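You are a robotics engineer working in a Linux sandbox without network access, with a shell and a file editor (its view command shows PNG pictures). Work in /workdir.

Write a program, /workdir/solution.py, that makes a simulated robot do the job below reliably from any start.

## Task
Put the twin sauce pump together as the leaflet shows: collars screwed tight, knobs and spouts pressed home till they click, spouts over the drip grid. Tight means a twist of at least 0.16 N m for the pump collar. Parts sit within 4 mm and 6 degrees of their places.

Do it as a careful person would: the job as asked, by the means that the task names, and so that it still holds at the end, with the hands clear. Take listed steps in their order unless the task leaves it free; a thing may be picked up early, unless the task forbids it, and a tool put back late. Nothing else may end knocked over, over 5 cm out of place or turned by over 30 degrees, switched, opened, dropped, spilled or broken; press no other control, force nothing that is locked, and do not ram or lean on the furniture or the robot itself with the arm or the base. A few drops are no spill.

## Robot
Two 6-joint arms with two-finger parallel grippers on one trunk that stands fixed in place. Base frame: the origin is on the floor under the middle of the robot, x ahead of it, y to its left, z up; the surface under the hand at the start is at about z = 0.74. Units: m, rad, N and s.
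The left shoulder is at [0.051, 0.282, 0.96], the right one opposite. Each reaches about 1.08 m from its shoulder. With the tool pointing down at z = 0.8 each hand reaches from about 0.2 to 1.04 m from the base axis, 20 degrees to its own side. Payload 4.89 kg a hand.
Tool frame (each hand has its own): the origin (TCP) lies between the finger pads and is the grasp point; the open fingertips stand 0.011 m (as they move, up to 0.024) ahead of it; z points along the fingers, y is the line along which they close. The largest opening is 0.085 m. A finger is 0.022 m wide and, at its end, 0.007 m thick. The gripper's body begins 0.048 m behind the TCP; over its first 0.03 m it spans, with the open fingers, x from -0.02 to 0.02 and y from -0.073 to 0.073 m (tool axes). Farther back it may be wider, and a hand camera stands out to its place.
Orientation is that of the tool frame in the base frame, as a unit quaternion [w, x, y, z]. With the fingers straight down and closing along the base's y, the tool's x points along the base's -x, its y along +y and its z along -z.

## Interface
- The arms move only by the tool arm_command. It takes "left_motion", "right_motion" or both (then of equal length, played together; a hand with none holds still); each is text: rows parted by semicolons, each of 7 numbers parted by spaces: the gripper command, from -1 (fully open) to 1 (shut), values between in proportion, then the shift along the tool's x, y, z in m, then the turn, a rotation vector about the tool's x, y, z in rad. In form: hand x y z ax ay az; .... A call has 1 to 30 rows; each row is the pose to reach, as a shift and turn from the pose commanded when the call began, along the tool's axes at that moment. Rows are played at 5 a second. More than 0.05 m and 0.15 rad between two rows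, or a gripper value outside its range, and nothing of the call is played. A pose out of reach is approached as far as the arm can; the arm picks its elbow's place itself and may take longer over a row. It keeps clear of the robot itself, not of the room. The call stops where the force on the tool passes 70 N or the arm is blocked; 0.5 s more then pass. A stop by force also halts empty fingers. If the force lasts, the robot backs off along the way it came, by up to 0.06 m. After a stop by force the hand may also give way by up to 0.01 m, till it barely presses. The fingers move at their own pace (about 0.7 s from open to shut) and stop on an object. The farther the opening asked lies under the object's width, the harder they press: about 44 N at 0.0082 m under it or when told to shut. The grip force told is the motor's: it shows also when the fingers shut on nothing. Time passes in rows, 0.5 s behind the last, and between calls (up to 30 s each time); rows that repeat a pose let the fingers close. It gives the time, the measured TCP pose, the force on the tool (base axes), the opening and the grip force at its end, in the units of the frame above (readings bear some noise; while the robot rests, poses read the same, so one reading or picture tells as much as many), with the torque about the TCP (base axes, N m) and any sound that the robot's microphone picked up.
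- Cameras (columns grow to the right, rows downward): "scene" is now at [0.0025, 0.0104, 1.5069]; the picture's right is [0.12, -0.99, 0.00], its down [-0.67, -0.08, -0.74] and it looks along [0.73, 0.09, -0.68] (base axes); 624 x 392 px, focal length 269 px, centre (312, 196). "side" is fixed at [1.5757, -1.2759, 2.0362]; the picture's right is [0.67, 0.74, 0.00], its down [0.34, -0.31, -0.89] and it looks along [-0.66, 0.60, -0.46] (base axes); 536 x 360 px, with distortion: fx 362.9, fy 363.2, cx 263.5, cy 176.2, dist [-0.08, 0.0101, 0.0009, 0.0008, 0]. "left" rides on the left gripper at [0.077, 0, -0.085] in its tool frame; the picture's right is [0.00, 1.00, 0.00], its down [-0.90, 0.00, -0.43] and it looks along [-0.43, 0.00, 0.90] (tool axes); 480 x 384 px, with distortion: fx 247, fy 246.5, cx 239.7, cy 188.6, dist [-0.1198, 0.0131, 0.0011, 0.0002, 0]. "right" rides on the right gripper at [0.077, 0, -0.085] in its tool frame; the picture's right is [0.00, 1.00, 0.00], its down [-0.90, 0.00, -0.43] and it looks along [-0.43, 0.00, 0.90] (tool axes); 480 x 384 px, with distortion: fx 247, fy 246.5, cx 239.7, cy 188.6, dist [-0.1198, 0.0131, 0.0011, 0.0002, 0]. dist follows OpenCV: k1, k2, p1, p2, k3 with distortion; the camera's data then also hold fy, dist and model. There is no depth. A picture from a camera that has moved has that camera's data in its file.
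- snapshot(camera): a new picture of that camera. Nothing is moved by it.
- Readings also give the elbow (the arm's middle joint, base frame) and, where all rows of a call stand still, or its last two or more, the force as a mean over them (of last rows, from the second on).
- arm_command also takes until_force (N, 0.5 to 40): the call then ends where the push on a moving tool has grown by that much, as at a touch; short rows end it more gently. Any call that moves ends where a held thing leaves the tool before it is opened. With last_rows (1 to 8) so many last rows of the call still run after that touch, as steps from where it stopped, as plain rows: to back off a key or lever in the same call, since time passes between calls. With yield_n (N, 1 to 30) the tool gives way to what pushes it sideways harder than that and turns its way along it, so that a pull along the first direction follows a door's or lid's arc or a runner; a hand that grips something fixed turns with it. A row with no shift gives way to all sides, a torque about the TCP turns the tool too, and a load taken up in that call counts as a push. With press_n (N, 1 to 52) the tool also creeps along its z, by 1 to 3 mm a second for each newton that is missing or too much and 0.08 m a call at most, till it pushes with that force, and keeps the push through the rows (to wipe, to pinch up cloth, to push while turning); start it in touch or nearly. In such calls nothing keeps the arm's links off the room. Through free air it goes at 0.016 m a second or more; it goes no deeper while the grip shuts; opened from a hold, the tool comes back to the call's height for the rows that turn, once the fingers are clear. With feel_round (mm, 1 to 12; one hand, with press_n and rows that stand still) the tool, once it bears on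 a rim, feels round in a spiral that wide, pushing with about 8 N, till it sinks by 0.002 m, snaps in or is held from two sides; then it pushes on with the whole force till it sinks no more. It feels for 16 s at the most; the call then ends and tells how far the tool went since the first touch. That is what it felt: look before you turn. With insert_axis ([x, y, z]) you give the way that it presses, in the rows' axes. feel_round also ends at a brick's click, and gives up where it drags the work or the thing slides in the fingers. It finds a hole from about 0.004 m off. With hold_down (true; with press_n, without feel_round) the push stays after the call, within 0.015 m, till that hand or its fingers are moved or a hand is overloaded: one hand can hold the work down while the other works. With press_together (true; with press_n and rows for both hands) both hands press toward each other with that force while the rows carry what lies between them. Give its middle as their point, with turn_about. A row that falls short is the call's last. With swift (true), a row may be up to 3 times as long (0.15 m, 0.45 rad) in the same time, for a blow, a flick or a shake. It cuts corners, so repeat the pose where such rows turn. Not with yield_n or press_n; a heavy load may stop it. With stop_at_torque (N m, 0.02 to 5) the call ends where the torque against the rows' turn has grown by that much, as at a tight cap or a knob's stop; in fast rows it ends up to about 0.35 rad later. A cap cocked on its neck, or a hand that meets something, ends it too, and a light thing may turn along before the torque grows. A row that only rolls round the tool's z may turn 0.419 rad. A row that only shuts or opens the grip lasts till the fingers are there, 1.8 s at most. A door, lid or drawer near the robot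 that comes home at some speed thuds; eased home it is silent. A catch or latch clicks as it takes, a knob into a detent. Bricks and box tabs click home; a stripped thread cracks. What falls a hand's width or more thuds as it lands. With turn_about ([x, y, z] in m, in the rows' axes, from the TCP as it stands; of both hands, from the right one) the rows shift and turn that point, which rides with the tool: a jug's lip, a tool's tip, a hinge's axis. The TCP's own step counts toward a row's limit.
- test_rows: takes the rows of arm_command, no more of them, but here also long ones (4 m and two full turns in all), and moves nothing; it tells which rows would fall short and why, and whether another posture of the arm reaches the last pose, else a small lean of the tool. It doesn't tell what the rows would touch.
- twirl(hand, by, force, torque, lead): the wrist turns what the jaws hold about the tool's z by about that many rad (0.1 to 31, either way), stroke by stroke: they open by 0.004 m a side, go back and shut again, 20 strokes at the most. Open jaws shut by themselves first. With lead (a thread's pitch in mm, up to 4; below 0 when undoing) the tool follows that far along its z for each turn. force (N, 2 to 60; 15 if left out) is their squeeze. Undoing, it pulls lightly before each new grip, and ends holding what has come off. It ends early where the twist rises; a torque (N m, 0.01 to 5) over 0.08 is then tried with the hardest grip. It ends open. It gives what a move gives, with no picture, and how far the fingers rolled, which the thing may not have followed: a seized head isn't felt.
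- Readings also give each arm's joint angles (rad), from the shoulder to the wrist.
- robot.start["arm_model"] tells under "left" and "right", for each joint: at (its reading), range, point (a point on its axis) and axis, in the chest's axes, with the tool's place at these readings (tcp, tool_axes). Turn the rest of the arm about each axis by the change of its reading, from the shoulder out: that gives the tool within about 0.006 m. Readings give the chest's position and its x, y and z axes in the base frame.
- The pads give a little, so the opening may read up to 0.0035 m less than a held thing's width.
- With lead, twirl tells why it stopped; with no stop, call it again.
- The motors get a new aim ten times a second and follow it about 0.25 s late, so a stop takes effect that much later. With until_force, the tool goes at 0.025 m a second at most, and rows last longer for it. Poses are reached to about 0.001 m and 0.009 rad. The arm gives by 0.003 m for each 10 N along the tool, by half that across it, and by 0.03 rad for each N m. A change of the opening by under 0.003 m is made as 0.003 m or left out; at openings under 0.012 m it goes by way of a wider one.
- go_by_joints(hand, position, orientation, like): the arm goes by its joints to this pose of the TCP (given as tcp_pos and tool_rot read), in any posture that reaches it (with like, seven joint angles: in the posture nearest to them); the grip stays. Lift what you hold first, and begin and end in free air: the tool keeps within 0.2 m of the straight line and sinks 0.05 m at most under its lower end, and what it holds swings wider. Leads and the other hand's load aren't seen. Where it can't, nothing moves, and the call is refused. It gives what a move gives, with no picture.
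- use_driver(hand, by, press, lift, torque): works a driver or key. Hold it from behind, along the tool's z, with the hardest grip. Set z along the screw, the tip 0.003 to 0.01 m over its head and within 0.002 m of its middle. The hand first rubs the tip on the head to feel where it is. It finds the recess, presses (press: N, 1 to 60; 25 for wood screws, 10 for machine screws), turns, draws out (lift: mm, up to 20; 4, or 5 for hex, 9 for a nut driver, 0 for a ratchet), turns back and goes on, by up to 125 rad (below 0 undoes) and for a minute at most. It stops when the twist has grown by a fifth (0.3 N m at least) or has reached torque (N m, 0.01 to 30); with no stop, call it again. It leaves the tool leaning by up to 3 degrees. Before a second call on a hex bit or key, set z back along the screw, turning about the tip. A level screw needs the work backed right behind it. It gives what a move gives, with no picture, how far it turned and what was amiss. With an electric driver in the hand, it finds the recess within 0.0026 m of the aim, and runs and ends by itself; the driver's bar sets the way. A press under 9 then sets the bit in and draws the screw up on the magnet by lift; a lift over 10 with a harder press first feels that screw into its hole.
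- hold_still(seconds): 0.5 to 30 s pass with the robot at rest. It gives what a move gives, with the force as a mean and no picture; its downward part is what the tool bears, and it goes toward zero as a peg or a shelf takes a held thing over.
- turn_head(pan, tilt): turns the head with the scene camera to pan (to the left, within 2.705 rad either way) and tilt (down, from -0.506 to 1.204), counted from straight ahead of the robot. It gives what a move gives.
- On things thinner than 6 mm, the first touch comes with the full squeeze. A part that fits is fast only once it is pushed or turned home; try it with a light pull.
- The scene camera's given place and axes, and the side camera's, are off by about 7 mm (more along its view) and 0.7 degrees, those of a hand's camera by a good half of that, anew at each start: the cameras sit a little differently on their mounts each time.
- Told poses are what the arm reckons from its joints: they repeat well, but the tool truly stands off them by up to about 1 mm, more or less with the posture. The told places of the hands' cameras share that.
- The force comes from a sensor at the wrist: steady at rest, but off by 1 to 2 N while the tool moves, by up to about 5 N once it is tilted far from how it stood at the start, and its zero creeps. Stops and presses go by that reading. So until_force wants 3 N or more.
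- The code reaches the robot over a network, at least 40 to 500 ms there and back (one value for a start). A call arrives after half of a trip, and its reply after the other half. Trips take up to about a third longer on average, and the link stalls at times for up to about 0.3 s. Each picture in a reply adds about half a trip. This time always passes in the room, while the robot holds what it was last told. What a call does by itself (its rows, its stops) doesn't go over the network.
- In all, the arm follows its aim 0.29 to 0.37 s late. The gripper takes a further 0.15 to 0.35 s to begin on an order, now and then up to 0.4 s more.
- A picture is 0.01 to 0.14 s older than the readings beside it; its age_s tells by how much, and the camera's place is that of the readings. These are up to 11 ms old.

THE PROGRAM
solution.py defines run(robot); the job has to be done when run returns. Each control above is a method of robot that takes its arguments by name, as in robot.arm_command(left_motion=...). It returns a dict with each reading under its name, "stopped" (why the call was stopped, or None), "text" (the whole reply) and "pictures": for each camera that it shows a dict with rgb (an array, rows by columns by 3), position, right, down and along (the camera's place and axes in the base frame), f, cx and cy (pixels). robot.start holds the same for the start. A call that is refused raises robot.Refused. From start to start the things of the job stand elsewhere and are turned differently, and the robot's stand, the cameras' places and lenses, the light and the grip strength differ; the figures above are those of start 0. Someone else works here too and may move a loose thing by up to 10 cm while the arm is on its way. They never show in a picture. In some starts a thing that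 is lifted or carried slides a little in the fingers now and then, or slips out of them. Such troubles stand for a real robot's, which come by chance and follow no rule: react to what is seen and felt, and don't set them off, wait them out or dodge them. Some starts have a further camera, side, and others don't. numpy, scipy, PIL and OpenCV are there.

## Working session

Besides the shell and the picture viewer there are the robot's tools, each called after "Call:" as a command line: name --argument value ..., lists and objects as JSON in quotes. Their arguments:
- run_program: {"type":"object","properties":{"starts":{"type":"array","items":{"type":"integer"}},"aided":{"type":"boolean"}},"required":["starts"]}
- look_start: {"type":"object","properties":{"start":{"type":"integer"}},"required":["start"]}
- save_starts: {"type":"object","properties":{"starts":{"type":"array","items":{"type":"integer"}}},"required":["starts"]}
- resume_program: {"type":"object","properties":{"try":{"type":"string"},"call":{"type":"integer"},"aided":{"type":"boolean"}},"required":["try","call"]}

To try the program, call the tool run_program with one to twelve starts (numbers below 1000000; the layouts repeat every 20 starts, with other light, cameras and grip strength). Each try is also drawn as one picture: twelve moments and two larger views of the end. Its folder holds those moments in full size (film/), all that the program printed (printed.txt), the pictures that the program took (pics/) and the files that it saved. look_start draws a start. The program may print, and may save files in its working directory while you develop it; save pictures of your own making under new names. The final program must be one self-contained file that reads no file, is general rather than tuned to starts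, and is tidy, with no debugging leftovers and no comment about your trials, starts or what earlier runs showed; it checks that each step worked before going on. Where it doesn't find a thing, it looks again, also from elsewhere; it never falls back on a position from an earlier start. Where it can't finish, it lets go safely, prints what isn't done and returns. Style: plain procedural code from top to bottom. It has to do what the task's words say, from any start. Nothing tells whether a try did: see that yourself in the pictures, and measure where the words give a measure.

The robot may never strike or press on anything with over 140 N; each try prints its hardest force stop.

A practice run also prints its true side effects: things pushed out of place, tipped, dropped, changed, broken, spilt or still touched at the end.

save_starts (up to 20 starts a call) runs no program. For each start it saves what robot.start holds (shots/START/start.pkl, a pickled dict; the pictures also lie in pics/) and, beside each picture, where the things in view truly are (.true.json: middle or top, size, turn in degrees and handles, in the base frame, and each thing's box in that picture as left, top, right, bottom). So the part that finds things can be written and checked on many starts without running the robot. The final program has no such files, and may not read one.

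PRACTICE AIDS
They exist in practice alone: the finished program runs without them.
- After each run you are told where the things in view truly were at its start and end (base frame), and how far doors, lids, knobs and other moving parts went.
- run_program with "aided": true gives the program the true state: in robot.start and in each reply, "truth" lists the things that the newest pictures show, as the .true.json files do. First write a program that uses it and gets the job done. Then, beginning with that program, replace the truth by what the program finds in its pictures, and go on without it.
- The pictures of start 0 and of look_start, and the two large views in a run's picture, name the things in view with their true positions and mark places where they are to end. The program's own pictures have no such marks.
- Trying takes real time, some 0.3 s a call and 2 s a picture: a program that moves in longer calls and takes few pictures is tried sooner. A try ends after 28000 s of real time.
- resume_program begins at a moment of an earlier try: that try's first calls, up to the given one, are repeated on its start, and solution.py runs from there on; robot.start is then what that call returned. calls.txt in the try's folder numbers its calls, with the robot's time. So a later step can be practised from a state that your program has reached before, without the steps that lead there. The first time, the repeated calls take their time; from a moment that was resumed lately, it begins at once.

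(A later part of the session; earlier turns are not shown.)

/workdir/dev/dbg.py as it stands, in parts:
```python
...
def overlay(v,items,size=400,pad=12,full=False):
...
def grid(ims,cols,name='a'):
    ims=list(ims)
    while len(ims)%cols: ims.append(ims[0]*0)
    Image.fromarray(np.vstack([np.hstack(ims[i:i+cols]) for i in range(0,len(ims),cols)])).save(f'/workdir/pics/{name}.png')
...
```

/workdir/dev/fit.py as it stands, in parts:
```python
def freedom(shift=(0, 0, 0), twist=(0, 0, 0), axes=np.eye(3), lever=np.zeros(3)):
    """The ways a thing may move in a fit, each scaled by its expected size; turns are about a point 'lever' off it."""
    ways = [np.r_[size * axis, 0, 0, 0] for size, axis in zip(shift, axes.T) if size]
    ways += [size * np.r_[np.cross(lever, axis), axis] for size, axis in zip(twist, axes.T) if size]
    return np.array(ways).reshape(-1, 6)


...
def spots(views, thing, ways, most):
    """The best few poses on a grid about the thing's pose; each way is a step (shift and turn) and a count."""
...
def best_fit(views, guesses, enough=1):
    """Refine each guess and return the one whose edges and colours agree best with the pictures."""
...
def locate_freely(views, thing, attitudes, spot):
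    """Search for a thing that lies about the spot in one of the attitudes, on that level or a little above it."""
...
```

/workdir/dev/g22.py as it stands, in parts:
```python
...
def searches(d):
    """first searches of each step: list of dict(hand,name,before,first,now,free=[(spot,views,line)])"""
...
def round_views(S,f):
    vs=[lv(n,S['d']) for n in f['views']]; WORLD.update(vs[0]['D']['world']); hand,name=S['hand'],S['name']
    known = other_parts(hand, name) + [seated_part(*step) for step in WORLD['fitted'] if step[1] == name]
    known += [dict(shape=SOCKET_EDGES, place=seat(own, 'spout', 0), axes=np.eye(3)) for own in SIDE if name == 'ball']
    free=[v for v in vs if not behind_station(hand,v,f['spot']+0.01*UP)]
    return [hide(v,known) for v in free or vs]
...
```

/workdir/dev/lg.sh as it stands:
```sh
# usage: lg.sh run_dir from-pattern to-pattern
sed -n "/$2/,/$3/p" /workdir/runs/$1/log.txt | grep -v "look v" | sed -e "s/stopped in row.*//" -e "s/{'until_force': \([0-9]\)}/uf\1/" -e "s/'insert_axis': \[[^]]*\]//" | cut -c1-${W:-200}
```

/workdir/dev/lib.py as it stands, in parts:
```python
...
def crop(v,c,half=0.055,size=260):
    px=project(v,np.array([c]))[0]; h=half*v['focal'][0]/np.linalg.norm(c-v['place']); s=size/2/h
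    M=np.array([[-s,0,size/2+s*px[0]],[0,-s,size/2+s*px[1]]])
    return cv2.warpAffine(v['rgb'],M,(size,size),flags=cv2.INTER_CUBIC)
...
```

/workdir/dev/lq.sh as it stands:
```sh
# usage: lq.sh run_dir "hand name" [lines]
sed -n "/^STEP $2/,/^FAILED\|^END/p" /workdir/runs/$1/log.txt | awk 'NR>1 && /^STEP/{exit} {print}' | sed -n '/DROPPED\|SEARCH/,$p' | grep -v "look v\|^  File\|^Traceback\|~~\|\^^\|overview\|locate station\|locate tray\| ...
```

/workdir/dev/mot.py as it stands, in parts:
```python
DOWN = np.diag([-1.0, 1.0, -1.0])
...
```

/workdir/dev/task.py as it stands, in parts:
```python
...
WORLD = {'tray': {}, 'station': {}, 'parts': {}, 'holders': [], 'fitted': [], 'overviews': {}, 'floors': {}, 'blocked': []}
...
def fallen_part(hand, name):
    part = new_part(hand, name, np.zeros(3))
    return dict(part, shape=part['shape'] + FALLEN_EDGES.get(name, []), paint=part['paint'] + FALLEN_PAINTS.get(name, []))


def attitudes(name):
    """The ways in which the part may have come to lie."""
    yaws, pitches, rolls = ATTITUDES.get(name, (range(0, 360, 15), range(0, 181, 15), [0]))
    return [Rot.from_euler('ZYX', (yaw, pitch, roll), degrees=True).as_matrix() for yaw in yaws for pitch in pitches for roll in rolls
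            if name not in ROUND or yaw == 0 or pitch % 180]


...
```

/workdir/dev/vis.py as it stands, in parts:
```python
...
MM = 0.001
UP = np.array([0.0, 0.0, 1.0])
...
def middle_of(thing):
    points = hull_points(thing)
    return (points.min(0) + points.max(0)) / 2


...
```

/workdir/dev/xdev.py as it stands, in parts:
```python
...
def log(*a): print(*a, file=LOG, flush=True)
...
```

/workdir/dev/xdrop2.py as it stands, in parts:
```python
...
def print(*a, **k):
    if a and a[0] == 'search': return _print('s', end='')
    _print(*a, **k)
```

```bash
cd /workdir/dev; cat lib.py
```

```text
exec(open('pf.py').read())
def cases(run='021'):
    out=[]
    for d in sorted(glob.glob(f'/workdir/runs/{run}_*')):
        cur=None
        for l in open(d+'/log.txt'):
            f=lambda s:np.array(s.replace(',',' ').split(),float)
            a=re.findall(r'\[([^\]]*)\]',l)
            if l.startswith('STEP'): cur=dict(d=d,hand=l.split()[1],name=l.split()[2],views=[],drop=False,c=None)
            elif l.startswith('  DROPPED'): cur['drop']=True; cur['at']=f(a[0])*MM; out.append(cur)
            elif 'look v' in l and cur and cur['drop']: cur['views'].append(int(l.split()[1][1:]))
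            elif l.startswith('  LIES'): cur['c']=f(a[0]); cur['tilt']=int(re.search(r'\] \S+ (\d+) \[',l).group(1)); cur['yaw']=float(re.search(r'\] (\S+) \d+ \[',l).group(1))
    return out
def crop(v,c,half=0.055,size=260):
    px=project(v,np.array([c]))[0]; h=half*v['focal'][0]/np.linalg.norm(c-v['place']); s=size/2/h
    M=np.array([[-s,0,size/2+s*px[0]],[0,-s,size/2+s*px[1]]])
    return cv2.warpAffine(v['rgb'],M,(size,size),flags=cv2.INTER_CUBIC)
def tagged(d,tag):
    out=[];on=None
    for l in open(d+'/log.txt'):
        if l.startswith('STEP'): cur=tuple(l.split()[1:3])
        if l.startswith(tag): on=l
        elif on and 'look v' in l: out.append((int(l.split()[1][1:]),cur,on)); on=None
    return out
```

```bash
cd /workdir/dev; cat pf.py; cat g22.py | head -40; sed -n "/^STEP left plunger/,/^FAILED/p" ../runs/031_start13/log.txt | sed -n '/DROPPED/,$p' | grep "look v\|FREE\|take" | head -24 | cut -c1-100
```

```text
exec(open('dbg.py').read())
import re
def steps(d):
    out={}; cur=('pre','pre')
    for l in open(d+'/log.txt'):
        if l.startswith('STEP'): cur=tuple(l.split()[1:3])
        if 'look v' in l: out.setdefault(cur,[]).append(int(l.split()[1][1:]))
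    return out
def tr(v,name,near):
    c=[t for t in v['D']['truth'] or [] if name in t['name'].split()]
    if not c: return None
    t=min(c,key=lambda t:np.linalg.norm(np.array(t['centre'][:2])-near[:2]))
    return t
def parfit(items,shape,D,reaches=(3,2,1.5,1.5),prior=0.05):
    """items: (view,mount,place,axes); shape(D)->shape"""
    keys=list(D); x=np.array([D[k] for k in keys],float); x0=x.copy()
    for reach in reaches:
        J=[];R=[];W=[]
        for v,m,p,A in items:
            MOUNT[v['camera']]=m; eye=(camera_pose(v)[0]-p)@A
            pts,tg=outline(shape(dict(zip(keys,x))),eye); w=p+pts@A.T; px=project(v,w); al=project(v,w+MM*tg@A.T)-px; al/=np.linalg.norm(al,axis=1,keepdims=True)
            nr=np.c_[al[:,1],-al[:,0]]; s=in_sight(v,w)
            if s.sum()<4: continue
            cols=[]
            for k in range(len(x)):
                q=outline(shape(dict(zip(keys,x+1e-4*np.eye(len(x))[k]))),eye)[0]
                cols.append(((project(v,p+q@A.T)-px)*nr).sum(1)/1e-4 if len(q)==len(pts) else 0*s)
            o,wt=find_edges(v,px[s],nr[s],reach); J.append(np.array(cols).T[s]); R.append(o); W.append(wt)
        J,R,W=map(np.concatenate,(J,R,W)); st=np.zeros(len(x))
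        for wd in (1,.6,.4,.3,.3):
            t=W**2/(1+((R-J@st)/(wd*reach))**2)**2
            st=np.linalg.solve(J.T@(J*t[:,None])+prior*len(items)*np.eye(len(x)),J.T@(R*t)-prior*len(items)*(x-x0))
        x+=st
        print({k:round(float(a),2) for k,a in zip(keys,x)},'match',round((W*np.exp(-.5*(R/.7)**2)).mean(),3))
    return dict(zip(keys,x))
exec(open('lib.py').read())
def searches(d):
    """first searches of each step: list of dict(hand,name,before,first,now,free=[(spot,views,line)])"""
    out=[]; looks=[]; first={}; S=None
    for l in open(d+'/log.txt'):
        if l.startswith('STEP'): hand,name=l.split()[1:3]; before=None; S=None; count=0
        elif 'look v' in l: looks.append(int(l.split()[1][1:]))
        elif l.startswith('  overview'):
            if before is None: before=looks[-1]; first.setdefault(hand,before)
            elif S is not None: S['now']=looks[-1]
        elif l.startswith('  SEARCH'):
            count+=1; S=dict(d=d,hand=hand,name=name,before=before,first=first[hand],now=None,free=[],count=count); out.append(S)
        elif l.startswith('    FREE') and S is not None:
            S['free'].append(dict(spot=np.array(re.search(r'spot \[(.*?)\]',l).group(1).split(),float)*MM,views=looks[-4:],line=l.strip()))
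    return out
def round_views(S,f):
    vs=[lv(n,S['d']) for n in f['views']]; WORLD.update(vs[0]['D']['world']); hand,name=S['hand'],S['name']
    known = other_parts(hand, name) + [seated_part(*step) for step in WORLD['fitted'] if step[1] == name]
    known += [dict(shape=SOCKET_EDGES, place=seat(own, 'spout', 0), axes=np.eye(3)) for own in SIDE if name == 'ball']
    free=[v for v in vs if not behind_station(hand,v,f['spot']+0.01*UP)]
    return [hide(v,known) for v in free or vs]
if __name__=='__main__':
    k=int(sys.argv[1]); all_=[S for d in sorted(glob.glob('/workdir/runs/026_*')) for S in searches(d) if S['count']==1 and S['now']]
    print(len(all_),sum(len(S['free']) for S in all_),flush=True)
    mine=all_[k::2]
    for S in mine:
        for f in S['free']:
            t=locate_freely(round_views(S,f),fallen_part(S['hand'],S['name']),attitudes(S['name']),f['spot'])
            f['fit']={q:t[q] for q in ('place','axes','score','count','match')}
        pickle.dump(mine,open(f'free{k}.pk','wb'))
   look v070 left call 377
   look v071 left call 380
   look v072 left call 384
   look v073 left call 388
   look v074 left call 392
    FREE plunger spot [910.4 354.5 744. ] 4 mid [927.8 349.9 763.7] tilt 84 s 0.28 n 520 | true [0.8
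   look v075 left call 396
   look v076 left call 400
   look v077 left call 404
   look v078 left call 408
    FREE plunger spot [924.9 346.  744. ] 4 mid [927.6 350.6 764. ] tilt 83 s 0.28 n 522 | true [0.8
   look v079 left call 412
   look v080 left call 415
  take None
   look v081 left call 424
   look v082 left call 427
   look v083 left call 431
   look v084 left call 435
   look v085 left call 439
    FREE plunger spot [925.3 345.7 744. ] 4 mid [927.6 350.7 763.9] tilt 84 s 0.28 n 521 | true [0.8
   look v086 left call 443
   look v087 left call 446
  take None
   look v088 left call 455
```

```bash
cd /workdir/dev; cat dbg.py; cat > g37.py <<'E'
__name__='x'
exec(open('g22.py').read())
d='/workdir/runs/031_start13'
S=[s for s in searches(d) if s['name']=='plunger' and s['hand']=='left'][0]
f=S['free'][1]
vs=round_views(S,f)
ims=[crop(v,np.array([0.89,0.325,0.755]),0.09,400) for v in vs]
cv2.imwrite('/workdir/pics/a.png',np.hstack(ims)[...,::-1])
for spot in ([881.3,313.8,744],):
    t=locate_freely(vs,fallen_part('left','plunger'),attitudes('plunger'),np.array(spot)*MM)
    print(middle_of(t),t['score'],t['axes'][:,2])
E
python3 g37.py
```

```text
import sys,pickle,glob,time
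from PIL import Image
for f in ('vis','shapes','fit','mot','task'): exec(open(f'/workdir/dev/{f}.py').read())
def lv(n,d,usemount=True):
    if isinstance(d,int): d=glob.glob(f'/workdir/runs/{d:03d}_*')[0]
    if isinstance(n,int): n=f'v{n:03d}'
    D=pickle.load(open(f'{d}/{n}.pkl','rb'))
    if D['pic']['rgb'].ndim<3: D['pic']['rgb']=cv2.imdecode(D['pic']['rgb'],1)
    v=make_view(D['pic'],D.get('cam','left'),D['r']); v['D']=D
    if usemount and 'mount' in D: MOUNT.update(D['mount'])
    return v
def show(tag, t):
    print(tag, np.round(t['place'] / MM, 1), np.round(np.degrees(Rot.from_matrix(t['axes']).as_rotvec()), 2), 'match', round(t['match'], 2), t['count'])
def overlay(v,items,size=400,pad=12,full=False):
    items=[(t['shape'],t['place'],t['axes']) if isinstance(t,dict) else t for t in items]
    px=np.concatenate([edge_samples(v,*it)[1] for it in items]+[np.zeros((0,2))])
    if full or len(px)==0: c=np.array([240,192]); half=240
    else: c=(px.min(0)+px.max(0))/2; half=(px.max(0)-px.min(0)).max()/2+pad
    s=size/(2*half); M=np.array([[-s,0,size/2+s*c[0]],[0,-s,size/2+s*c[1]]])
    im=cv2.warpAffine(v['rgb'],M,(size,size),flags=cv2.INTER_CUBIC)
    for p in px@M[:,:2].T+M[:,2]: cv2.circle(im,(int(p[0]*8),int(p[1]*8)),7,(0,255,0),-1,cv2.LINE_AA,3)
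    return im[size//10:-size//10] if full else im
def grid(ims,cols,name='a'):
    ims=list(ims)
    while len(ims)%cols: ims.append(ims[0]*0)
    Image.fromarray(np.vstack([np.hstack(ims[i:i+cols]) for i in range(0,len(ims),cols)])).save(f'/workdir/pics/{name}.png')
def plane(v,o,a,b,na,nb,res=0.2,tick=10):
    A,B=np.meshgrid(np.arange(*na,res),np.arange(nb[1],nb[0],-res)); P=np.array(o)+MM*(A[...,None]*a+B[...,None]*b)
    im=np.ascontiguousarray(cv2.remap(v['rgb'],project(v,P).astype(np.float32),None,cv2.INTER_CUBIC))
    for t in np.arange(np.ceil(na[0]/tick),na[1]/tick)*tick:
        X=int((t-na[0])/res); im[:,X]=im[:,X]*0.7+[0,76,0]; cv2.putText(im,f'{t:.0f}',(X+2,12),0,0.35,(255,255,0))
    for t in np.arange(np.ceil(nb[0]/tick),nb[1]/tick)*tick:
        Y=min(int((nb[1]-t)/res),len(im)-1); im[Y]=im[Y]*0.7+[0,76,0]; cv2.putText(im,f'{t:.0f}',(2,Y-2),0,0.35,(255,255,0))
    return im
def pack(ims,W=1600,name='a'):
    x=y=h=0; out=np.zeros((3000,W,3),np.uint8)
    for im in ims:
        if x+im.shape[1]>W: x=0;y+=h+4;h=0
        out[y:y+im.shape[0],x:x+im.shape[1]]=im; x+=im.shape[1]+4; h=max(h,im.shape[0])
    Image.fromarray(out[:y+h]).save(f'/workdir/pics/{name}.png')
DS=[f'/workdir/runs/015_start{s}' for s in (0,2,3,7,10,13,16,17,25,34)]
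def up(v,s=1):
    im=np.ascontiguousarray(v['rgb'][::-1,::-1])
    return im if s==1 else cv2.resize(im,None,fx=s,fy=s,interpolation=cv2.INTER_AREA)
OFF = dict(pan=(-225, 0), grid=(-225, 0), cylinder=(0, 85), ball=(-160, 0), spring=(-80, 85), plunger=(0, 0), collar=(-80, 0), ring=(-160, 85), knob=(-102.5, -85), sign=(-160, -85), spout=(10, -85))
def true_parts(d,hand):
    T=pickle.load(open(d+'/truth0.pk','rb')); sg=1 if hand=='left' else -1
    ts=[t for t in T if t['name'].split()[-1] in OFF and t['centre'][1]*sg>0.1]
    A=np.array([OFF[t['name'].split()[-1]] for t in ts])*MM; B=np.array([t['centre'][:2] for t in ts])
    a,b=(A-A.mean(0))@[1,1j],(B-B.mean(0))@[1,1j]; R=turn(UP*np.angle((b*a.conj()).sum()))
    return {n:(np.r_[B.mean(0),0.744]+R@np.r_[np.array(o)*MM-A.mean(0),0],R) for n,o in OFF.items() if n!=('grid' if sg>0 else 'pan')}
def true_station(d):
    t=[t for t in pickle.load(open(d+'/truth0.pk','rb')) if 'station' in t['name']][0]
    return np.r_[t['centre'][:2],0.74],turn(UP*np.radians(t['yaw']+90))
import os
REF=pickle.load(open('/workdir/dev/ref.pk','rb')) if os.path.exists('/workdir/dev/ref.pk') else {}
def dv(n,d):
    v=lv(n,d,False); MOUNT[v['camera']]=REF[d,v['camera']].copy(); return v
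[0.86617571 0.30806502 0.75818957] 0.3688749992952961 [-0.81781771 -0.57209051 -0.06234291]
```

View /workdir/pics/a.png

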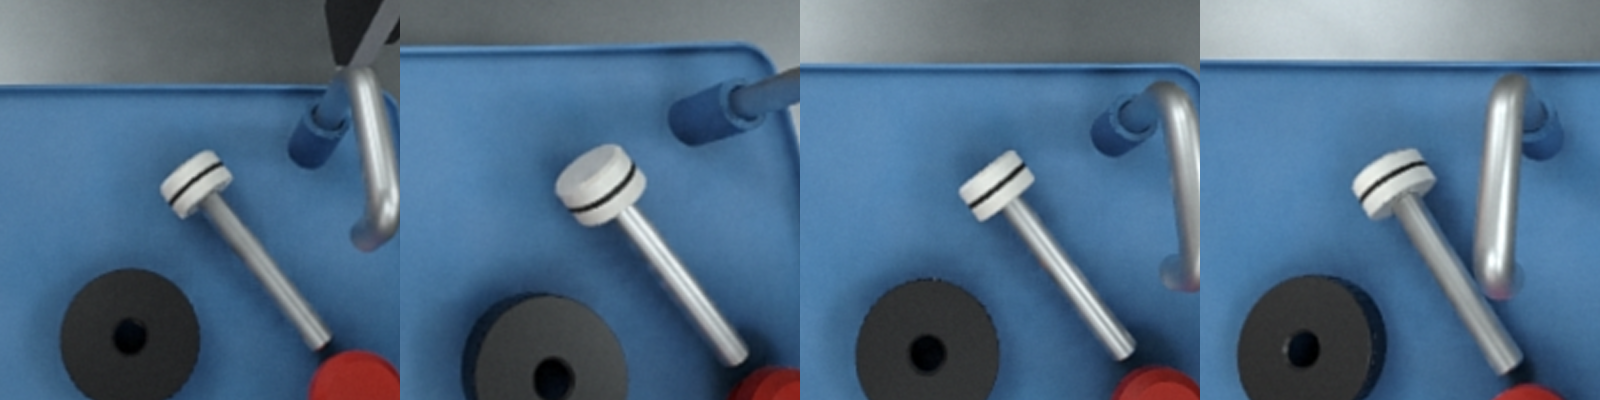

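```bash
cd /workdir/dev; sh lq.sh 031_start10 "right plunger" 30; echo; sh lq.sh 031_start10 "left plunger" 24; echo;  sh lq.sh 031_start8 "right plunger" 40
```

```text
 DROPPED at [ 899.7 -255.1 1014.4]
 SEARCH right plunger True
 CHANGED [[964.2, -251.6, 740.0], [920.4, 41.4, 740.0], [836.9, -6.3, 874.5]]
 CHANGED [[965.8, -241.0, 740.0], [920.5, -102.7, 740.0], [976.4, -167.8, 740.0]]
 FREE [ 910.2 -255.3 744. ] 4 mid [ 892.2 -263.9 762.2] tilt 87 s 0.37 n 411 | true [0.969, -0.247, 0.756] yaw -83.0 tilt 96
 NOVELTY 1.0
 FREE [ 893.3 -259.3 744. ] 4 mid [ 892.2 -262.1 762. ] tilt 87 s 0.37 n 403 | true [0.969, -0.247, 0.756] yaw -83.0 tilt 96
 NOVELTY 1.0
 locate plunger 0.008 [ 938.9 -253.8 759.3] [ 14.9 -85.5 0. ] s 0.30 m 0.30 n 132 | true [0.969, -0.247, 0.756] yaw -83.0 tilt 96
 locate plunger 0.008 [ 939. -253.7 759.2] [ 14.9 -85.5 0. ] s 0.28 m 0.28 n 131 | true [0.969, -0.247, 0.756] yaw -83.0 tilt 96
 plan [ 905.7 -259.5 749.2] yaw 0.17 lean -1.5 slant 0.01 merit -3.9
 take None
 SEARCH right plunger True
 CHANGED [[963.5, -251.8, 740.0], [920.7, 10.4, 740.0], [838.0, -26.2, 874.5]]
 CHANGED [[965.2, -241.7, 740.0], [919.0, -107.6, 740.0], [976.5, -168.4, 740.0]]
 FREE [ 893.1 -257.2 744. ] 4 mid [ 892.1 -262.4 762.4] tilt 87 s 0.38 n 402 | true [0.969, -0.247, 0.756] yaw -83.0 tilt 96
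 locate plunger 0.008 [ 938.8 -253.8 759.5] [ 15.6 -85.1 0. ] s 0.29 m 0.29 n 131 | true [0.969, -0.247, 0.756] yaw -83.0 tilt 96
 locate plunger 0.008 [ 939.8 -253.4 759.5] [ 15.6 -85.1 0. ] s 0.29 m 0.29 n 130 | true [0.969, -0.247, 0.756] yaw -83.0 tilt 96
 plan [ 911.1 -258.6 750.5] yaw 0.18 lean -1.1 slant 0.41 merit -5.4
 take None
 SEARCH right plunger True
 CHANGED [[964.1, -251.3, 740.0], [920.9, 16.3, 740.0], [835.8, -29.8, 874.5]]
 CHANGED [[965.6, -241.5, 740.0], [968.9, -161.4, 740.0], [915.6, -97.4, 740.0]]
 FREE [ 894.1 -257.3 744. ] 4 mid [ 892.1 -262.2 761.9] tilt 87 s 0.37 n 399 | true [0.969, -0.247, 0.756] yaw -83.0 tilt 96
 locate plunger 0.008 [ 938.8 -253.5 759.5] [ 15.1 -85.8 0. ] s 0.29 m 0.29 n 132 | true [0.969, -0.247, 0.756] yaw -83.0 tilt 96
 locate plunger 0.008 [ 939. -253. 759.5] [ 15.1 -85.8 0. ] s 0.20 m 0.20 n 105 | true [0.969, -0.247, 0.756] yaw -83.0 tilt 96
 plan [ 904.2 -261.9 750.9] yaw 0.19 lean -1.7 slant 0.32 merit -5.4
 take None
 SEARCH right plunger True
 CHANGED [[962.6, -252.2, 740.0], [921.2, 14.7, 740.0], [837.8, -24.3, 874.5]]

 DROPPED at [ 779.8 351.2 1013.7]
 SEARCH left plunger True
 CHANGED [[831.5, 361.9, 744.0], [960.9, 379.8, 740.0], [1079.2, -56.4, 740.0]]
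 CHANGED [[831.6, 361.9, 744.0], [961.4, 481.0, 740.0], [933.9, -86.6, 740.0]]
 FREE [910.6 355.4 744. ] 4 mid [941.3 339.2 784.1] tilt 67 s 0.06 n 511 | true [0.818, 0.352, 0.807] yaw -89.0 tilt 0
 NOVELTY 0.26
 FREE [831.5 361.9 744. ] 4 mid [817.1 371. 792.2] tilt 43 s 0.04 n 196 | true [0.818, 0.352, 0.807] yaw -89.0 tilt 0
 NOVELTY 0.94
 FREE [960.9 379.8 740. ] 4 mid [990.7 421. 786.8] tilt 72 s 0.12 n 542 | true [0.818, 0.352, 0.807] yaw -89.0 tilt 0
 NOVELTY 0.0
 FREE [1079.2 -56.4 740. ] 4 mid [1078.6 -77.9 806.6] tilt 25 s 0.00 n 16 | true [0.91, -0.255, 0.791] yaw -90.0 tilt 0
 NOVELTY 0.7
 FREE [786.7 118.6 852.9] 4 mid [831. 136.1 868.2] tilt 80 s 0.20 n 513 | true [0.818, 0.352, 0.807] yaw -89.0 tilt 0
 NOVELTY 0.0
 FREE [961.4 481. 740. ] 4 mid [927.5 495.2 747.9] tilt 88 s 0.11 n 522 | true [0.818, 0.352, 0.807] yaw -89.0 tilt 0
 NOVELTY 0.57
 FREE [933.9 -86.6 740. ] 4 mid [909.6 -76.4 785.6] tilt 31 s 0.09 n 373 | true [0.91, -0.255, 0.791] yaw -90.0 tilt 0
 NOVELTY 0.99
 _fp3(hand, name)
 out = f(*a, **k)
 raise Stuck(f'the {hand} {name} is not to be found')
<run_path>.Stuck: the left plunger is not to be found
FAILED the left plunger is not to be found

 DROPPED at [ 798.1 -259.4 1014.2]
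 SEARCH right plunger True
 CHANGED [[754.4, -262.9, 744.0], [823.7, -8.4, 874.5], [963.9, -280.0, 740.0]]
 CHANGED [[761.6, -262.7, 744.0], [972.8, -179.9, 740.0], [917.2, -99.5, 740.0]]
 FREE [ 910. -254.7 744. ] 4 mid [ 944.1 -305. 793.7] tilt 161 s 0.02 n 548 | true [0.74, -0.263, 0.755] yaw -86.0 tilt 96
 NOVELTY 0.01
 FREE [ 754.4 -262.9 744. ] 4 mid [ 739.5 -260.1 756.4] tilt 94 s 0.33 n 465 | true [0.74, -0.263, 0.755] yaw -86.0 tilt 96
 NOVELTY 1.0
 FREE [ 739.8 -259.3 744. ] 4 mid [ 739. -260.4 755.7] tilt 94 s 0.33 n 451 | true [0.74, -0.263, 0.755] yaw -86.0 tilt 96
 NOVELTY 1.0
 locate plunger 0.008 [ 786. -259.6 760. ] [ 1.9 -94.4 -0. ] s 0.32 m 0.34 n 119 | true [0.74, -0.263, 0.755] yaw -86.0 tilt 96
 locate plunger 0.008 [ 785.6 -259.9 760. ] [ 1.9 -94.4 -0. ] s 0.26 m 0.31 n 131 | true [0.74, -0.263, 0.755] yaw -86.0 tilt 96
 plan [ 750.5 -258.5 749.7] yaw 0.04 lean -1.8 slant 0.3 merit -11.1
 take [-32.7 0.2 8. ] o 0.0116 [14.8 8.8 3.4]
 SETDOWN -1.8
 594 right uf5 [741. 41.5 912. ] F [-0.4, 0.3, -0.6] o 0.0116 g 50.9 STOP 
 SEARCH right plunger True
 CHANGED [[740.3, 38.4, 874.5], [821.8, -36.4, 874.5], [917.7, 3.0, 740.0]]
 CHANGED [[972.5, -180.1, 740.0], [918.3, -100.7, 740.0], [961.0, -276.9, 740.0]]
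 FREE [742.1 52.9 874.5] 4 mid [741.7 48.5 880.9] tilt 117 s 0.28 n 547 | true [0.738, 0.055, 0.886] yaw -166.0 tilt 96
 locate plunger 0.008 [7.520e+02 5.000e-01 9.217e+02] [-116.2 -11.9 -0. ] s 0.14 m 0.19 n 142 | true [0.738, 0.055, 0.886] yaw -166.0 tilt 96
 617 right {} [742.7 37. 918.5] F [-0.1, -0.4, -0.4] o 0.03 g 0.0 ['heard: thud']
 plan [743. 36. 894.4] yaw 1.67 lean 2.0 slant 0.04 merit 1.0
 take None
 618 right {} [742.3 36.7 958.5] F [-0.6, 0.6, -1.1] o 0.03 g 0.2 ['heard: thud, thud']
 SEARCH right plunger True
 CHANGED [[827.4, -17.7, 874.5], [917.7, 4.0, 740.0], [962.1, -277.4, 740.0]]
 CHANGED [[971.5, -180.6, 740.0], [918.2, -99.1, 740.0], [961.5, -277.1, 740.0]]
 FREE [745.3 46.2 874.5] 4 mid [745. 17.4 880. ] tilt 96 s 0.14 n 542 | true [0.782, 0.118, 0.9] yaw 82.0 tilt 0
 NOVELTY 0.0
 FREE [827.4 -17.7 874.5] 4 mid [814.8 8.7 922.1] tilt 46 s 0.17 n 488 | true [0.782, 0.118, 0.9] yaw 82.0 tilt 0
 NOVELTY 0.01
 FREE [917.7 4. 740. ] 3 mid [900.3 -23.7 775.8] tilt 70 s 0.13 n 391 | true [0.782, 0.118, 0.9] yaw 82.0 tilt 0
 NOVELTY 0.13
 FREE [ 962.1 -277.4 740. ] 4 mid [ 982.6 -329.9 796. ] tilt 64 s 0.04 n 473 | true [0.782, 0.118, 0.9] yaw 82.0 tilt 0
 NOVELTY 0.0
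 FREE [787.6 -10.8 852.6] 4 mid [774.7 -16.7 908.8] tilt 15 s 0.14 n 513 | true [0.782, 0.118, 0.9] yaw 82.0 tilt 0
 NOVELTY 0.0
 FREE [ 971.5 -180.6 740. ] 4 mid [1031.4 -170.4 806.4] tilt 120 s 0.07 n 267 | true [0.782, 0.118, 0.9] yaw 82.0 tilt 0
 NOVELTY 0.0
```

```bash
cd /workdir/dev; for s in 8 9 10 11 12 13; do for h in left right; do echo "== $s $h"; sh lq.sh 031_start$s "$h spout" 200 | grep "DROPPED\|take\|SETDOWN\|FAILED\|hold_as\|FREE.* s 0.[2-9]" | head -9 | cut -c1-135; done; done
```

```text
== 8 left
 DROPPED at [911.3 270.1 997.4]
 FREE [902.3 213.5 744. ] 4 mid [927.8 211.8 749.3] tilt 78 s 0.39 n 533 | true [0.927, 0.214, 0.75] yaw 171.0 tilt 80
 FREE [914.2 208.4 744. ] 4 mid [928.2 212.1 749. ] tilt 79 s 0.40 n 531 | true [0.927, 0.214, 0.75] yaw 171.0 tilt 80
 take [43.7 -0. 20.5] o 0.0116 [ 3.1 5.8 143.2]
 SETDOWN 1.4
 hold_as [0. 0. 4.3] [ 0. 0.6 -0. ] s 0.55 | true [0.724, 0.085, 0.96] yaw 2.0 tilt 1
 FREE [726.9 86.1 874.5] 4 mid [723.3 82.5 913.5] tilt 2 s 0.40 n 526 | true [0.723, 0.083, 0.915] yaw 1.0 tilt 5
 take [-6.3 0.3 81.4] o 0.012 [ 0. 0. 91.4]
 DROPPED at [ 718.1 113.6 1062.4]
== 8 right
 DROPPED at [ 736.4 -345.1 998.5]
 FREE [728.6 -13.1 877. ] 4 mid [750.5 -42.3 881.1] tilt 90 s 0.25 n 531 | true [-0.536, -0.757, 0.006] yaw 35.0 tilt 90
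 FREE [912.5 265.3 744. ] 4 mid [917.8 250.9 774.2] tilt 70 s 0.27 n 97 | true [-0.536, -0.757, 0.006] yaw 35.0 tilt 90
 held = take(hand, name)
 return _take2(hand, name)
 raise Stuck(f"the {hand} {part['name']} lies where the hand cannot take it")
<run_path>.Stuck: the right spout lies where the hand cannot take it
FAILED the right spout lies where the hand cannot take it
== 9 left
 DROPPED at [721.6 115.6 999.1]
 FREE [840.9 211.2 740. ] 3 mid [810.4 214.6 773.5] tilt 5 s 0.21 n 340 
 FREE [644. 92. 753.] 4 mid [666.9 113.3 744.8] tilt 86 s 0.38 n 582 | true [0.049, 0.565, 0.006] yaw -165.0 tilt 90
 FREE [728.5 115.3 877.7] 4 mid [752.5 145.3 876.7] tilt 91 s 0.28 n 547 | true [0.049, 0.565, 0.006] yaw -165.0 tilt 90
 FREE [ 918.8 -163.8 744. ] 4 mid [ 968.3 -180.4 746. ] tilt 76 s 0.23 n 334 | true [0.049, 0.565, 0.006] yaw -165.0 tilt 90
 FREE [ 961.8 -177.3 744. ] 4 mid [ 977.3 -170.2 740. ] tilt 73 s 0.33 n 258 | true [0.049, 0.565, 0.006] yaw -165.0 tilt 90
 held = take(hand, name)
 return _take2(hand, name)
 raise Stuck(f"the {hand} {part['name']} lies where the hand cannot take it")
== 9 right
 DROPPED at [ 914. -340.1 996.7]
 FREE [ 832.9 -394.4 740. ] 4 mid [ 845.1 -392.6 749.2] tilt 79 s 0.37 n 534 | true [0.049, 0.565, 0.006] yaw -165.0 tilt 90
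 take [-44.3 0.5 21.3] o 0.0117 [ -4.7 2.4 -23.6]
 SETDOWN -1.4
 FREE [745.1 51.5 874.5] 4 mid [748.7 54.7 881.5] tilt 92 s 0.41 n 526 | true [0.049, 0.565, 0.006] yaw -165.0 tilt 90
 take [44.4 -0.6 27.7] o 0.0 [-11.5 7. 106.4]
 SETDOWN 1.4
 hold_as [-15.6 0. -24.3] [ -0. -15.1 -0. ] s 0.35 | true [0.049, 0.565, 0.006] yaw -165.0 tilt 90
 FREE [743.4 51.6 874.5] 4 mid [747.1 52.1 881.3] tilt 90 s 0.40 n 516 | true [0.049, 0.565, 0.006] yaw -165.0 tilt 90
== 10 left
 DROPPED at [719.6 265.2 997.5]
 FREE [826. 214.9 740. ] 3 mid [836.3 214.3 784.9] tilt 2 s 0.20 n 358 
 FREE [728.9 116.7 877.5] 4 mid [752.3 147.1 876.4] tilt 92 s 0.25 n 547 | true [0.354, 0.389, 0.006] yaw -87.0 tilt 90
FAILED the left spout is not to be found
== 10 right
 DROPPED at [ 912.3 -339.9 996.9]
 FREE [ 927.5 -368.7 744. ] 4 mid [ 935.1 -346.8 752. ] tilt 87 s 0.35 n 544 | true [0.354, 0.389, 0.006] yaw -87.0 tilt 90
 FREE [ 938.8 -361.6 744. ] 4 mid [ 935.5 -345.2 752.9] tilt 82 s 0.36 n 534 | true [0.354, 0.389, 0.006] yaw -87.0 tilt 90
 take None
 FREE [ 940.3 -361.9 744. ] 4 mid [ 933.2 -346.8 754.1] tilt 86 s 0.39 n 544 | true [0.354, 0.389, 0.006] yaw -87.0 tilt 90
 take [39.4 0. 37.5] o 0.012 [ 3.110e+01 -1.000e-01 -1.331e+02]
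 SETDOWN 1.1
 hold_as [ 0. 0. -0.6] [-0. 5.5 -0. ] s 0.62 
 FREE [732.1 -44.1 874.5] 4 mid [736.9 -46.5 913.3] tilt 2 s 0.31 n 527 | true [0.354, 0.389, 0.006] yaw -87.0 tilt 90
== 11 left
 DROPPED at [909.7 269.3 996.8]
 FREE [705.2 221.4 744. ] 4 mid [685.9 212.8 756.2] tilt 86 s 0.34 n 530 | true [0.687, 0.211, 0.755] yaw -17.0 tilt 86
 FREE [683.9 217.7 744. ] 4 mid [686.2 210.9 753.1] tilt 87 s 0.31 n 549 | true [0.687, 0.211, 0.755] yaw -17.0 tilt 86
 take [39. -0.1 43.5] o 0.0119 [-4.6 28.1 14.8]
 SETDOWN 1.0
 hold_as [2.9 0. 1.2] [0. 2.8 0. ] s 0.68 | true [0.732, 0.087, 0.957] yaw -7.0 tilt 1
 FREE [730. 85.7 874.5] 4 mid [727.2 83.4 913.5] tilt 4 s 0.43 n 527 | true [0.727, 0.083, 0.915] yaw -5.0 tilt 5
 take [-4.9 0.1 81.9] o 0.0119 [-0. -0. 85.]
 DROPPED at [ 725.6 113.4 1062.8]
== 11 right
 DROPPED at [ 721.3 -338.7 998.9]
 FREE [706.9 92.8 753. ] 4 mid [676.5 72.9 751.5] tilt 93 s 0.36 n 583 | true [0.758, 0.05, 0.881] yaw 5.0 tilt 90
 FREE [676.5 72.7 753. ] 4 mid [668. 61.4 742.1] tilt 89 s 0.45 n 582 | true [0.758, 0.05, 0.881] yaw 5.0 tilt 90
 FREE [729.8 -13.4 877.5] 4 mid [753.2 -7.9 878.9] tilt 88 s 0.28 n 532 | true [0.758, 0.05, 0.881] yaw 5.0 tilt 90
 FREE [912.2 267.4 744. ] 4 mid [930. 301.4 763.1] tilt 105 s 0.33 n 60 | true [0.758, 0.05, 0.881] yaw 5.0 tilt 90
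 FREE [927.8 311.2 744. ] 4 mid [941.9 312.9 770.3] tilt 70 s 0.33 n 55 | true [0.758, 0.05, 0.881] yaw 5.0 tilt 90
 FREE [926.3 44.9 740. ] 1 mid [913.1 19.5 796.3] tilt 25 s 0.26 n 85 | true [0.758, 0.05, 0.881] yaw 5.0 tilt 90
 FREE [906.8 14.3 740. ] 1 mid [882.6 18.5 778.8] tilt 1 s 0.20 n 133 | true [0.758, 0.05, 0.881] yaw 5.0 tilt 90
 take None
== 12 left
 DROPPED at [727.2 124. 997.1]
 FREE [890.1 269.9 744. ] 4 mid [918.1 241.3 757.4] tilt 78 s 0.20 n 595 | true [0.686, 0.223, 0.754] yaw 115.0 tilt 90
 FREE [678.2 205.5 740. ] 4 mid [687.1 224.9 755.3] tilt 92 s 0.39 n 554 | true [0.686, 0.223, 0.754] yaw 115.0 tilt 90
 FREE [690.3 215.7 740. ] 4 mid [685.1 223.8 757. ] tilt 89 s 0.41 n 525 | true [0.686, 0.223, 0.754] yaw 115.0 tilt 90
 take None
 FREE [689.1 210.3 740. ] 4 mid [687.3 222.7 751.3] tilt 90 s 0.36 n 543 | true [0.686, 0.223, 0.754] yaw 115.0 tilt 90
 take None
 FREE [690. 212.9 740. ] 4 mid [686.7 225. 755.9] tilt 91 s 0.40 n 537 | true [0.686, 0.223, 0.754] yaw 115.0 tilt 90
 take None
== 12 right
 DROPPED at [ 716.3 -336.5 997.6]
 FREE [641.4 115.7 753. ] 4 mid [670.7 123.2 749.6] tilt 95 s 0.32 n 535 | true [0.686, 0.223, 0.754] yaw 115.0 tilt 90
 FREE [648.1 18.6 753. ] 4 mid [668.7 -2.4 745.2] tilt 85 s 0.31 n 557 | true [0.686, 0.223, 0.754] yaw 115.0 tilt 90
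 FREE [669.4 208.7 740. ] 4 mid [685.7 224.8 755.4] tilt 90 s 0.45 n 496 | true [0.686, 0.223, 0.754] yaw 115.0 tilt 90
 FREE [688.6 216.1 740. ] 4 mid [685.4 224.6 755.7] tilt 88 s 0.44 n 491 | true [0.686, 0.223, 0.754] yaw 115.0 tilt 90
 take None
 FREE [688.7 216.2 740. ] 4 mid [685.5 224.7 755.7] tilt 89 s 0.44 n 495 | true [0.686, 0.223, 0.754] yaw 115.0 tilt 90
 take None
 FREE [689.8 213.1 740. ] 4 mid [685.7 224.8 755.4] tilt 89 s 0.43 n 500 | true [0.686, 0.223, 0.754] yaw 115.0 tilt 90
== 13 left
 DROPPED at [813.4 268.7 998.3]
 FREE [890. 269.9 744. ] 4 mid [869.3 273.1 756.7] tilt 72 s 0.30 n 532 | true [0.867, 0.271, 0.754] yaw -66.0 tilt 74
 FREE [871.9 278.5 744. ] 4 mid [871. 269.1 754.1] tilt 79 s 0.29 n 534 | true [0.867, 0.271, 0.754] yaw -66.0 tilt 74
 take [-41.2 -0.2 32. ] o 0.012 [ 17.3 -7. -27.4]
 SETDOWN -1.2
 FREE [746.4 45.3 874.5] 4 mid [751.8 44.3 877.6] tilt 88 s 0.40 n 570 | true [0.75, 0.044, 0.881] yaw -104.0 tilt 90
 take [44.1 -0.1 32. ] o 0.012 [ 9.9 2.2 -105.3]
 SETDOWN 1.4
 hold_as [-5.8 0. 2.5] [-0. 1.5 0. ] s 0.57 
== 13 right
 DROPPED at [ 916.9 -352.6 880. ]
 take [-6.1 -0.1 81.2] o 0.0 [ 0. -0. -0.6]
 FREE [ 893.3 -352. 744. ] 4 mid [ 892.9 -354.1 782.5] tilt 2 s 0.22 n 521 | true [0.699, 0.11, 0.916] yaw -88.0 tilt 0
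 FREE [830.5 110.8 874.5] 4 mid [849.8 108.2 882.3] tilt 71 s 0.23 n 466 | true [0.699, 0.11, 0.916] yaw -88.0 tilt 0
 FREE [849. 107.4 874.5] 4 mid [885. 111. 939.4] tilt 8 s 0.33 n 163 | true [0.699, 0.11, 0.916] yaw -88.0 tilt 0
 FREE [730.9 -18.9 878. ] 4 mid [742.7 -49.9 881.1] tilt 96 s 0.21 n 545 | true [0.699, 0.11, 0.916] yaw -88.0 tilt 0
FAILED the right spout is not to be found
```

```bash
cd /workdir/dev; W=170 sh lg.sh 031_start11 "STEP left sign" "STEP right sign"; grep -h "locate sign 0.003" ../runs/0{28,29,30,31}_*/log.txt | sed 's/|.*//' | awk '{print $(NF-4)}' | sort -n | tr '\n' ' '
```

```text
STEP left sign call 702 t 1381.5
  overview
    locate sign 0.008 [755.3 269.7 743.9] [ 0.   0.  -0.3] s 0.57 m 0.57 n 62 | true [0.752, 0.27, 0.765] yaw -90.0 tilt 9 z [0.744, 0.786]
     710 left uf5 [754.9 269.4 835.4] F [0.5, -0.6, -0.6] o 0.0684 g 0.1  
    locate sign 0.008 [755.  269.9 743.9] [ 0.   0.  -0.5] s 0.42 m 0.42 n 62 | true [0.752, 0.27, 0.765] yaw -90.0 tilt 9 z [0.744, 0.786]
     713 left uf5 [754.7 270.4 787.8] F [0.7, -0.2, -1.1] o 0.0684 g 0.0  
  take [-0.3 -0.  44.1] o 0.05 [-0.   0.  -0.5]
    locate station 0.004 [738.   51.  740.4] [ 0.   0.  -0.5] s 0.44 m 0.44 n 239 | true [0.738, 0.051, 0.815] yaw -90.0 tilt 0 z [0.74, 0.891]
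     721 left uf5 [834.1 115.5 941.4] F [0.5, -0.7, -0.4] o 0.05 g 40.5  
     722 left uf5 [833.8 115.9 930.9] F [0.4, -0.8, -0.2] o 0.05 g 40.6 
      foot [ 95.7  65.7 146.4]
     723 left {'press_n': 8, 'feel_round': 4} [830.2 112.7 918.5] F [0.3, -0.5, 0.2] o 0.05 g 40.3 
      foot [ 92.3  62.9 134. ]
    locate sign 0.003 [832.8 113.5 875.6] [ 0.1  0.4 -0.5] s 0.16 m 0.34 n 62 | true [0.828, 0.113, 0.896] yaw -90.0 tilt 9 z [0.875, 0.917]
  SEATED left sign False
  SEARCH left sign True
  overview
    CHANGED [[924.1, 79.7, 740.0], [830.9, 124.2, 874.5], [726.7, -49.6, 874.5]]
    CHANGED [[923.7, 50.8, 740.0], [904.8, -178.2, 744.0], [920.7, 96.0, 740.0]]
    FREE sign spot [755.  269.9 744. ] 4 mid [749.7 270.4 763.5] tilt 6 s 0.13 n 356 | true [0.828, 0.113, 0.896] yaw -90.0 tilt 9 z [0.875, 0.917]
    FREE sign spot [924.1  79.7 740. ] 3 mid [879.2 105.  755.5] tilt 50 s 0.07 n 267 | true [0.828, 0.113, 0.896] yaw -90.0 tilt 9 z [0.875, 0.917]
    NOVELTY 1.0
    FREE sign spot [830.9 124.2 874.5] 4 mid [831.9 114.8 895.4] tilt 3 s 0.36 n 356 | true [0.828, 0.113, 0.896] yaw -90.0 tilt 9 z [0.875, 0.917]
    NOVELTY 0.91
STEP right sign call 771 t 1559.5
0.00 0.00 0.16 0.53 0.53 0.53 0.54 0.54 0.56 0.56 0.57 0.57 0.57 0.57 0.58 0.58 0.58 0.59 0.59 0.59 0.60 0.60 0.63 0.63 0.63 0.63 0.64 0.64 0.66 0.66 0.66 0.67 0.67 0.67 0.69 
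```

```bash
cd /workdir/dev; cat > g38.py <<'E'
__name__='x'
exec(open('lib.py').read())
ims=[]
for d in sorted(glob.glob('/workdir/runs/0[23][0189]_*')):
    if not os.path.exists(d+'/log.txt') or int(d.split('/')[-1][:3])<28: continue
    cur=None;held=None
    for l in open(d+'/log.txt'):
        if l.startswith('STEP'): cur=l.split()[1:3]; held=None
        if cur and cur[1]=='sign':
            if l.startswith('  take ['):
                a=re.findall(r'\[([^\]]*)\]',l); held=np.array(a[0].split(),float)*MM
            elif held is not None and 'look v' in l:
                v=lv(int(l.split()[1][1:]),d); WORLD.update(v['D']['world']); hand=cur[0]
                here,axes=v['tool']
                if abs(held[2]-0.044)<0.003 and v['opening']>0.045 and here[0]>0.8 and abs(here[1])<0.2:
                    part=dict(fallen_part(hand,'sign'),place=here+axes@held,axes=axes@DOWN)
                    lever=-0.042*UP
                    guess=dict(part,paint=part['paint'][:1],place=part['place']-0.005*UP,free=freedom((0.0005,0.0005,0.002),(0,0.05,0),lever=lever))
                    seen=best_fit([v],spots([v],guess,[(0.001*np.eye(6)[2],7),(freedom(twist=(0,0.03,0),lever=lever)[0],7)],3))
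                    print(d[-12:],hand,np.round((seen['place']-part['place'])/MM,1),np.round(np.degrees(Rot.from_matrix(seen['axes']@part['axes'].T).as_rotvec()[1]),1),round(seen['score'],2))
                    if 'start11' in d or len(ims)<2: ims.append(overlay(v,[seen],300))
                held=None
grid(ims,5)
E
python3 g38.py
```

```text
028_start100 left [-0.7  0.2  0.9] -1.2 0.5
028_start100 right [-0.9 -0.1  1.8] -1.4 0.45
028_start101 left [ 0.9  0.3 -2.1] 1.3 0.32
028_start101 right [-0.4 -0.1  0.6] -0.5 0.43
028_start102 left [ 0.2 -0.3 -0.6] 0.3 0.4
028_start102 right [-0.1 -0.2  0.1] -0.1 0.38
028_start103 left [-1.1 -0.4  2.2] -2.1 0.52
028_start103 right [-0.1  0.   0.7] -0.3 0.39
028_start104 left [-1.2 -0.3  2.8] -2.3 0.43
028_start104 right [-0.8 -0.2  1.3] -1.2 0.38
028_start105 left [ 0.6 -0.3 -1. ] 0.7 0.4
028_start105 right [-0.  -0.1  0.3] -0.2 0.4
s/030_start2 left [ 0.6 -0.  -0.4] 0.5 0.46
s/030_start2 right [0.2 0.  0.4] -0.3 0.39
s/030_start3 left [-8.7  0.  -2.1] -11.8 0.03
s/030_start3 right [ 1.4  0.1 -6.2] 2.0 0.27
s/030_start4 left [ 0.3  0.  -0.7] 0.2 0.4
s/030_start4 right [ 0.1 -0.1 -0.4] 0.1 0.38
s/030_start5 left [ 0.2  0.2 -1.1] 0.2 0.35
s/030_start6 left [-0.1 -0.5  0.2] -0.6 0.38
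s/030_start6 right [ 0.6 -0.3 -0.3] 0.7 0.4
s/030_start7 left [-0.   0.3  0.9] -0.6 0.6
s/030_start7 right [ 8.8 -0.  -0.5] 12.0 0.23
/031_start10 left [ 0.3  0.5 -0.2] -0.1 0.4
/031_start10 right [-0.3 -0.3  0.8] -0.8 0.46
/031_start11 left [-0.6  0.4 -0.1] -0.7 0.29
/031_start11 right [ 0.2  0.  -0.7] 0.2 0.38
/031_start12 left [-0.1  0.3  0.5] -0.4 0.51
/031_start12 right [-0.1 -0.   1.1] -0.5 0.43
/031_start13 left [-0.1 -0.5  0.1] -0.9 0.5
/031_start13 right [-0.6  0.1  1.1] -0.9 0.45
s/031_start8 left [-0.6  0.1  1. ] -0.7 0.39
s/031_start8 right [-0.2  0.   0.5] -0.9 0.46
s/031_start9 left [ 0.1 -0.   0.3] -0.2 0.47
s/031_start9 right [ 1.   0.1 -1.7] 1.4 0.42
```

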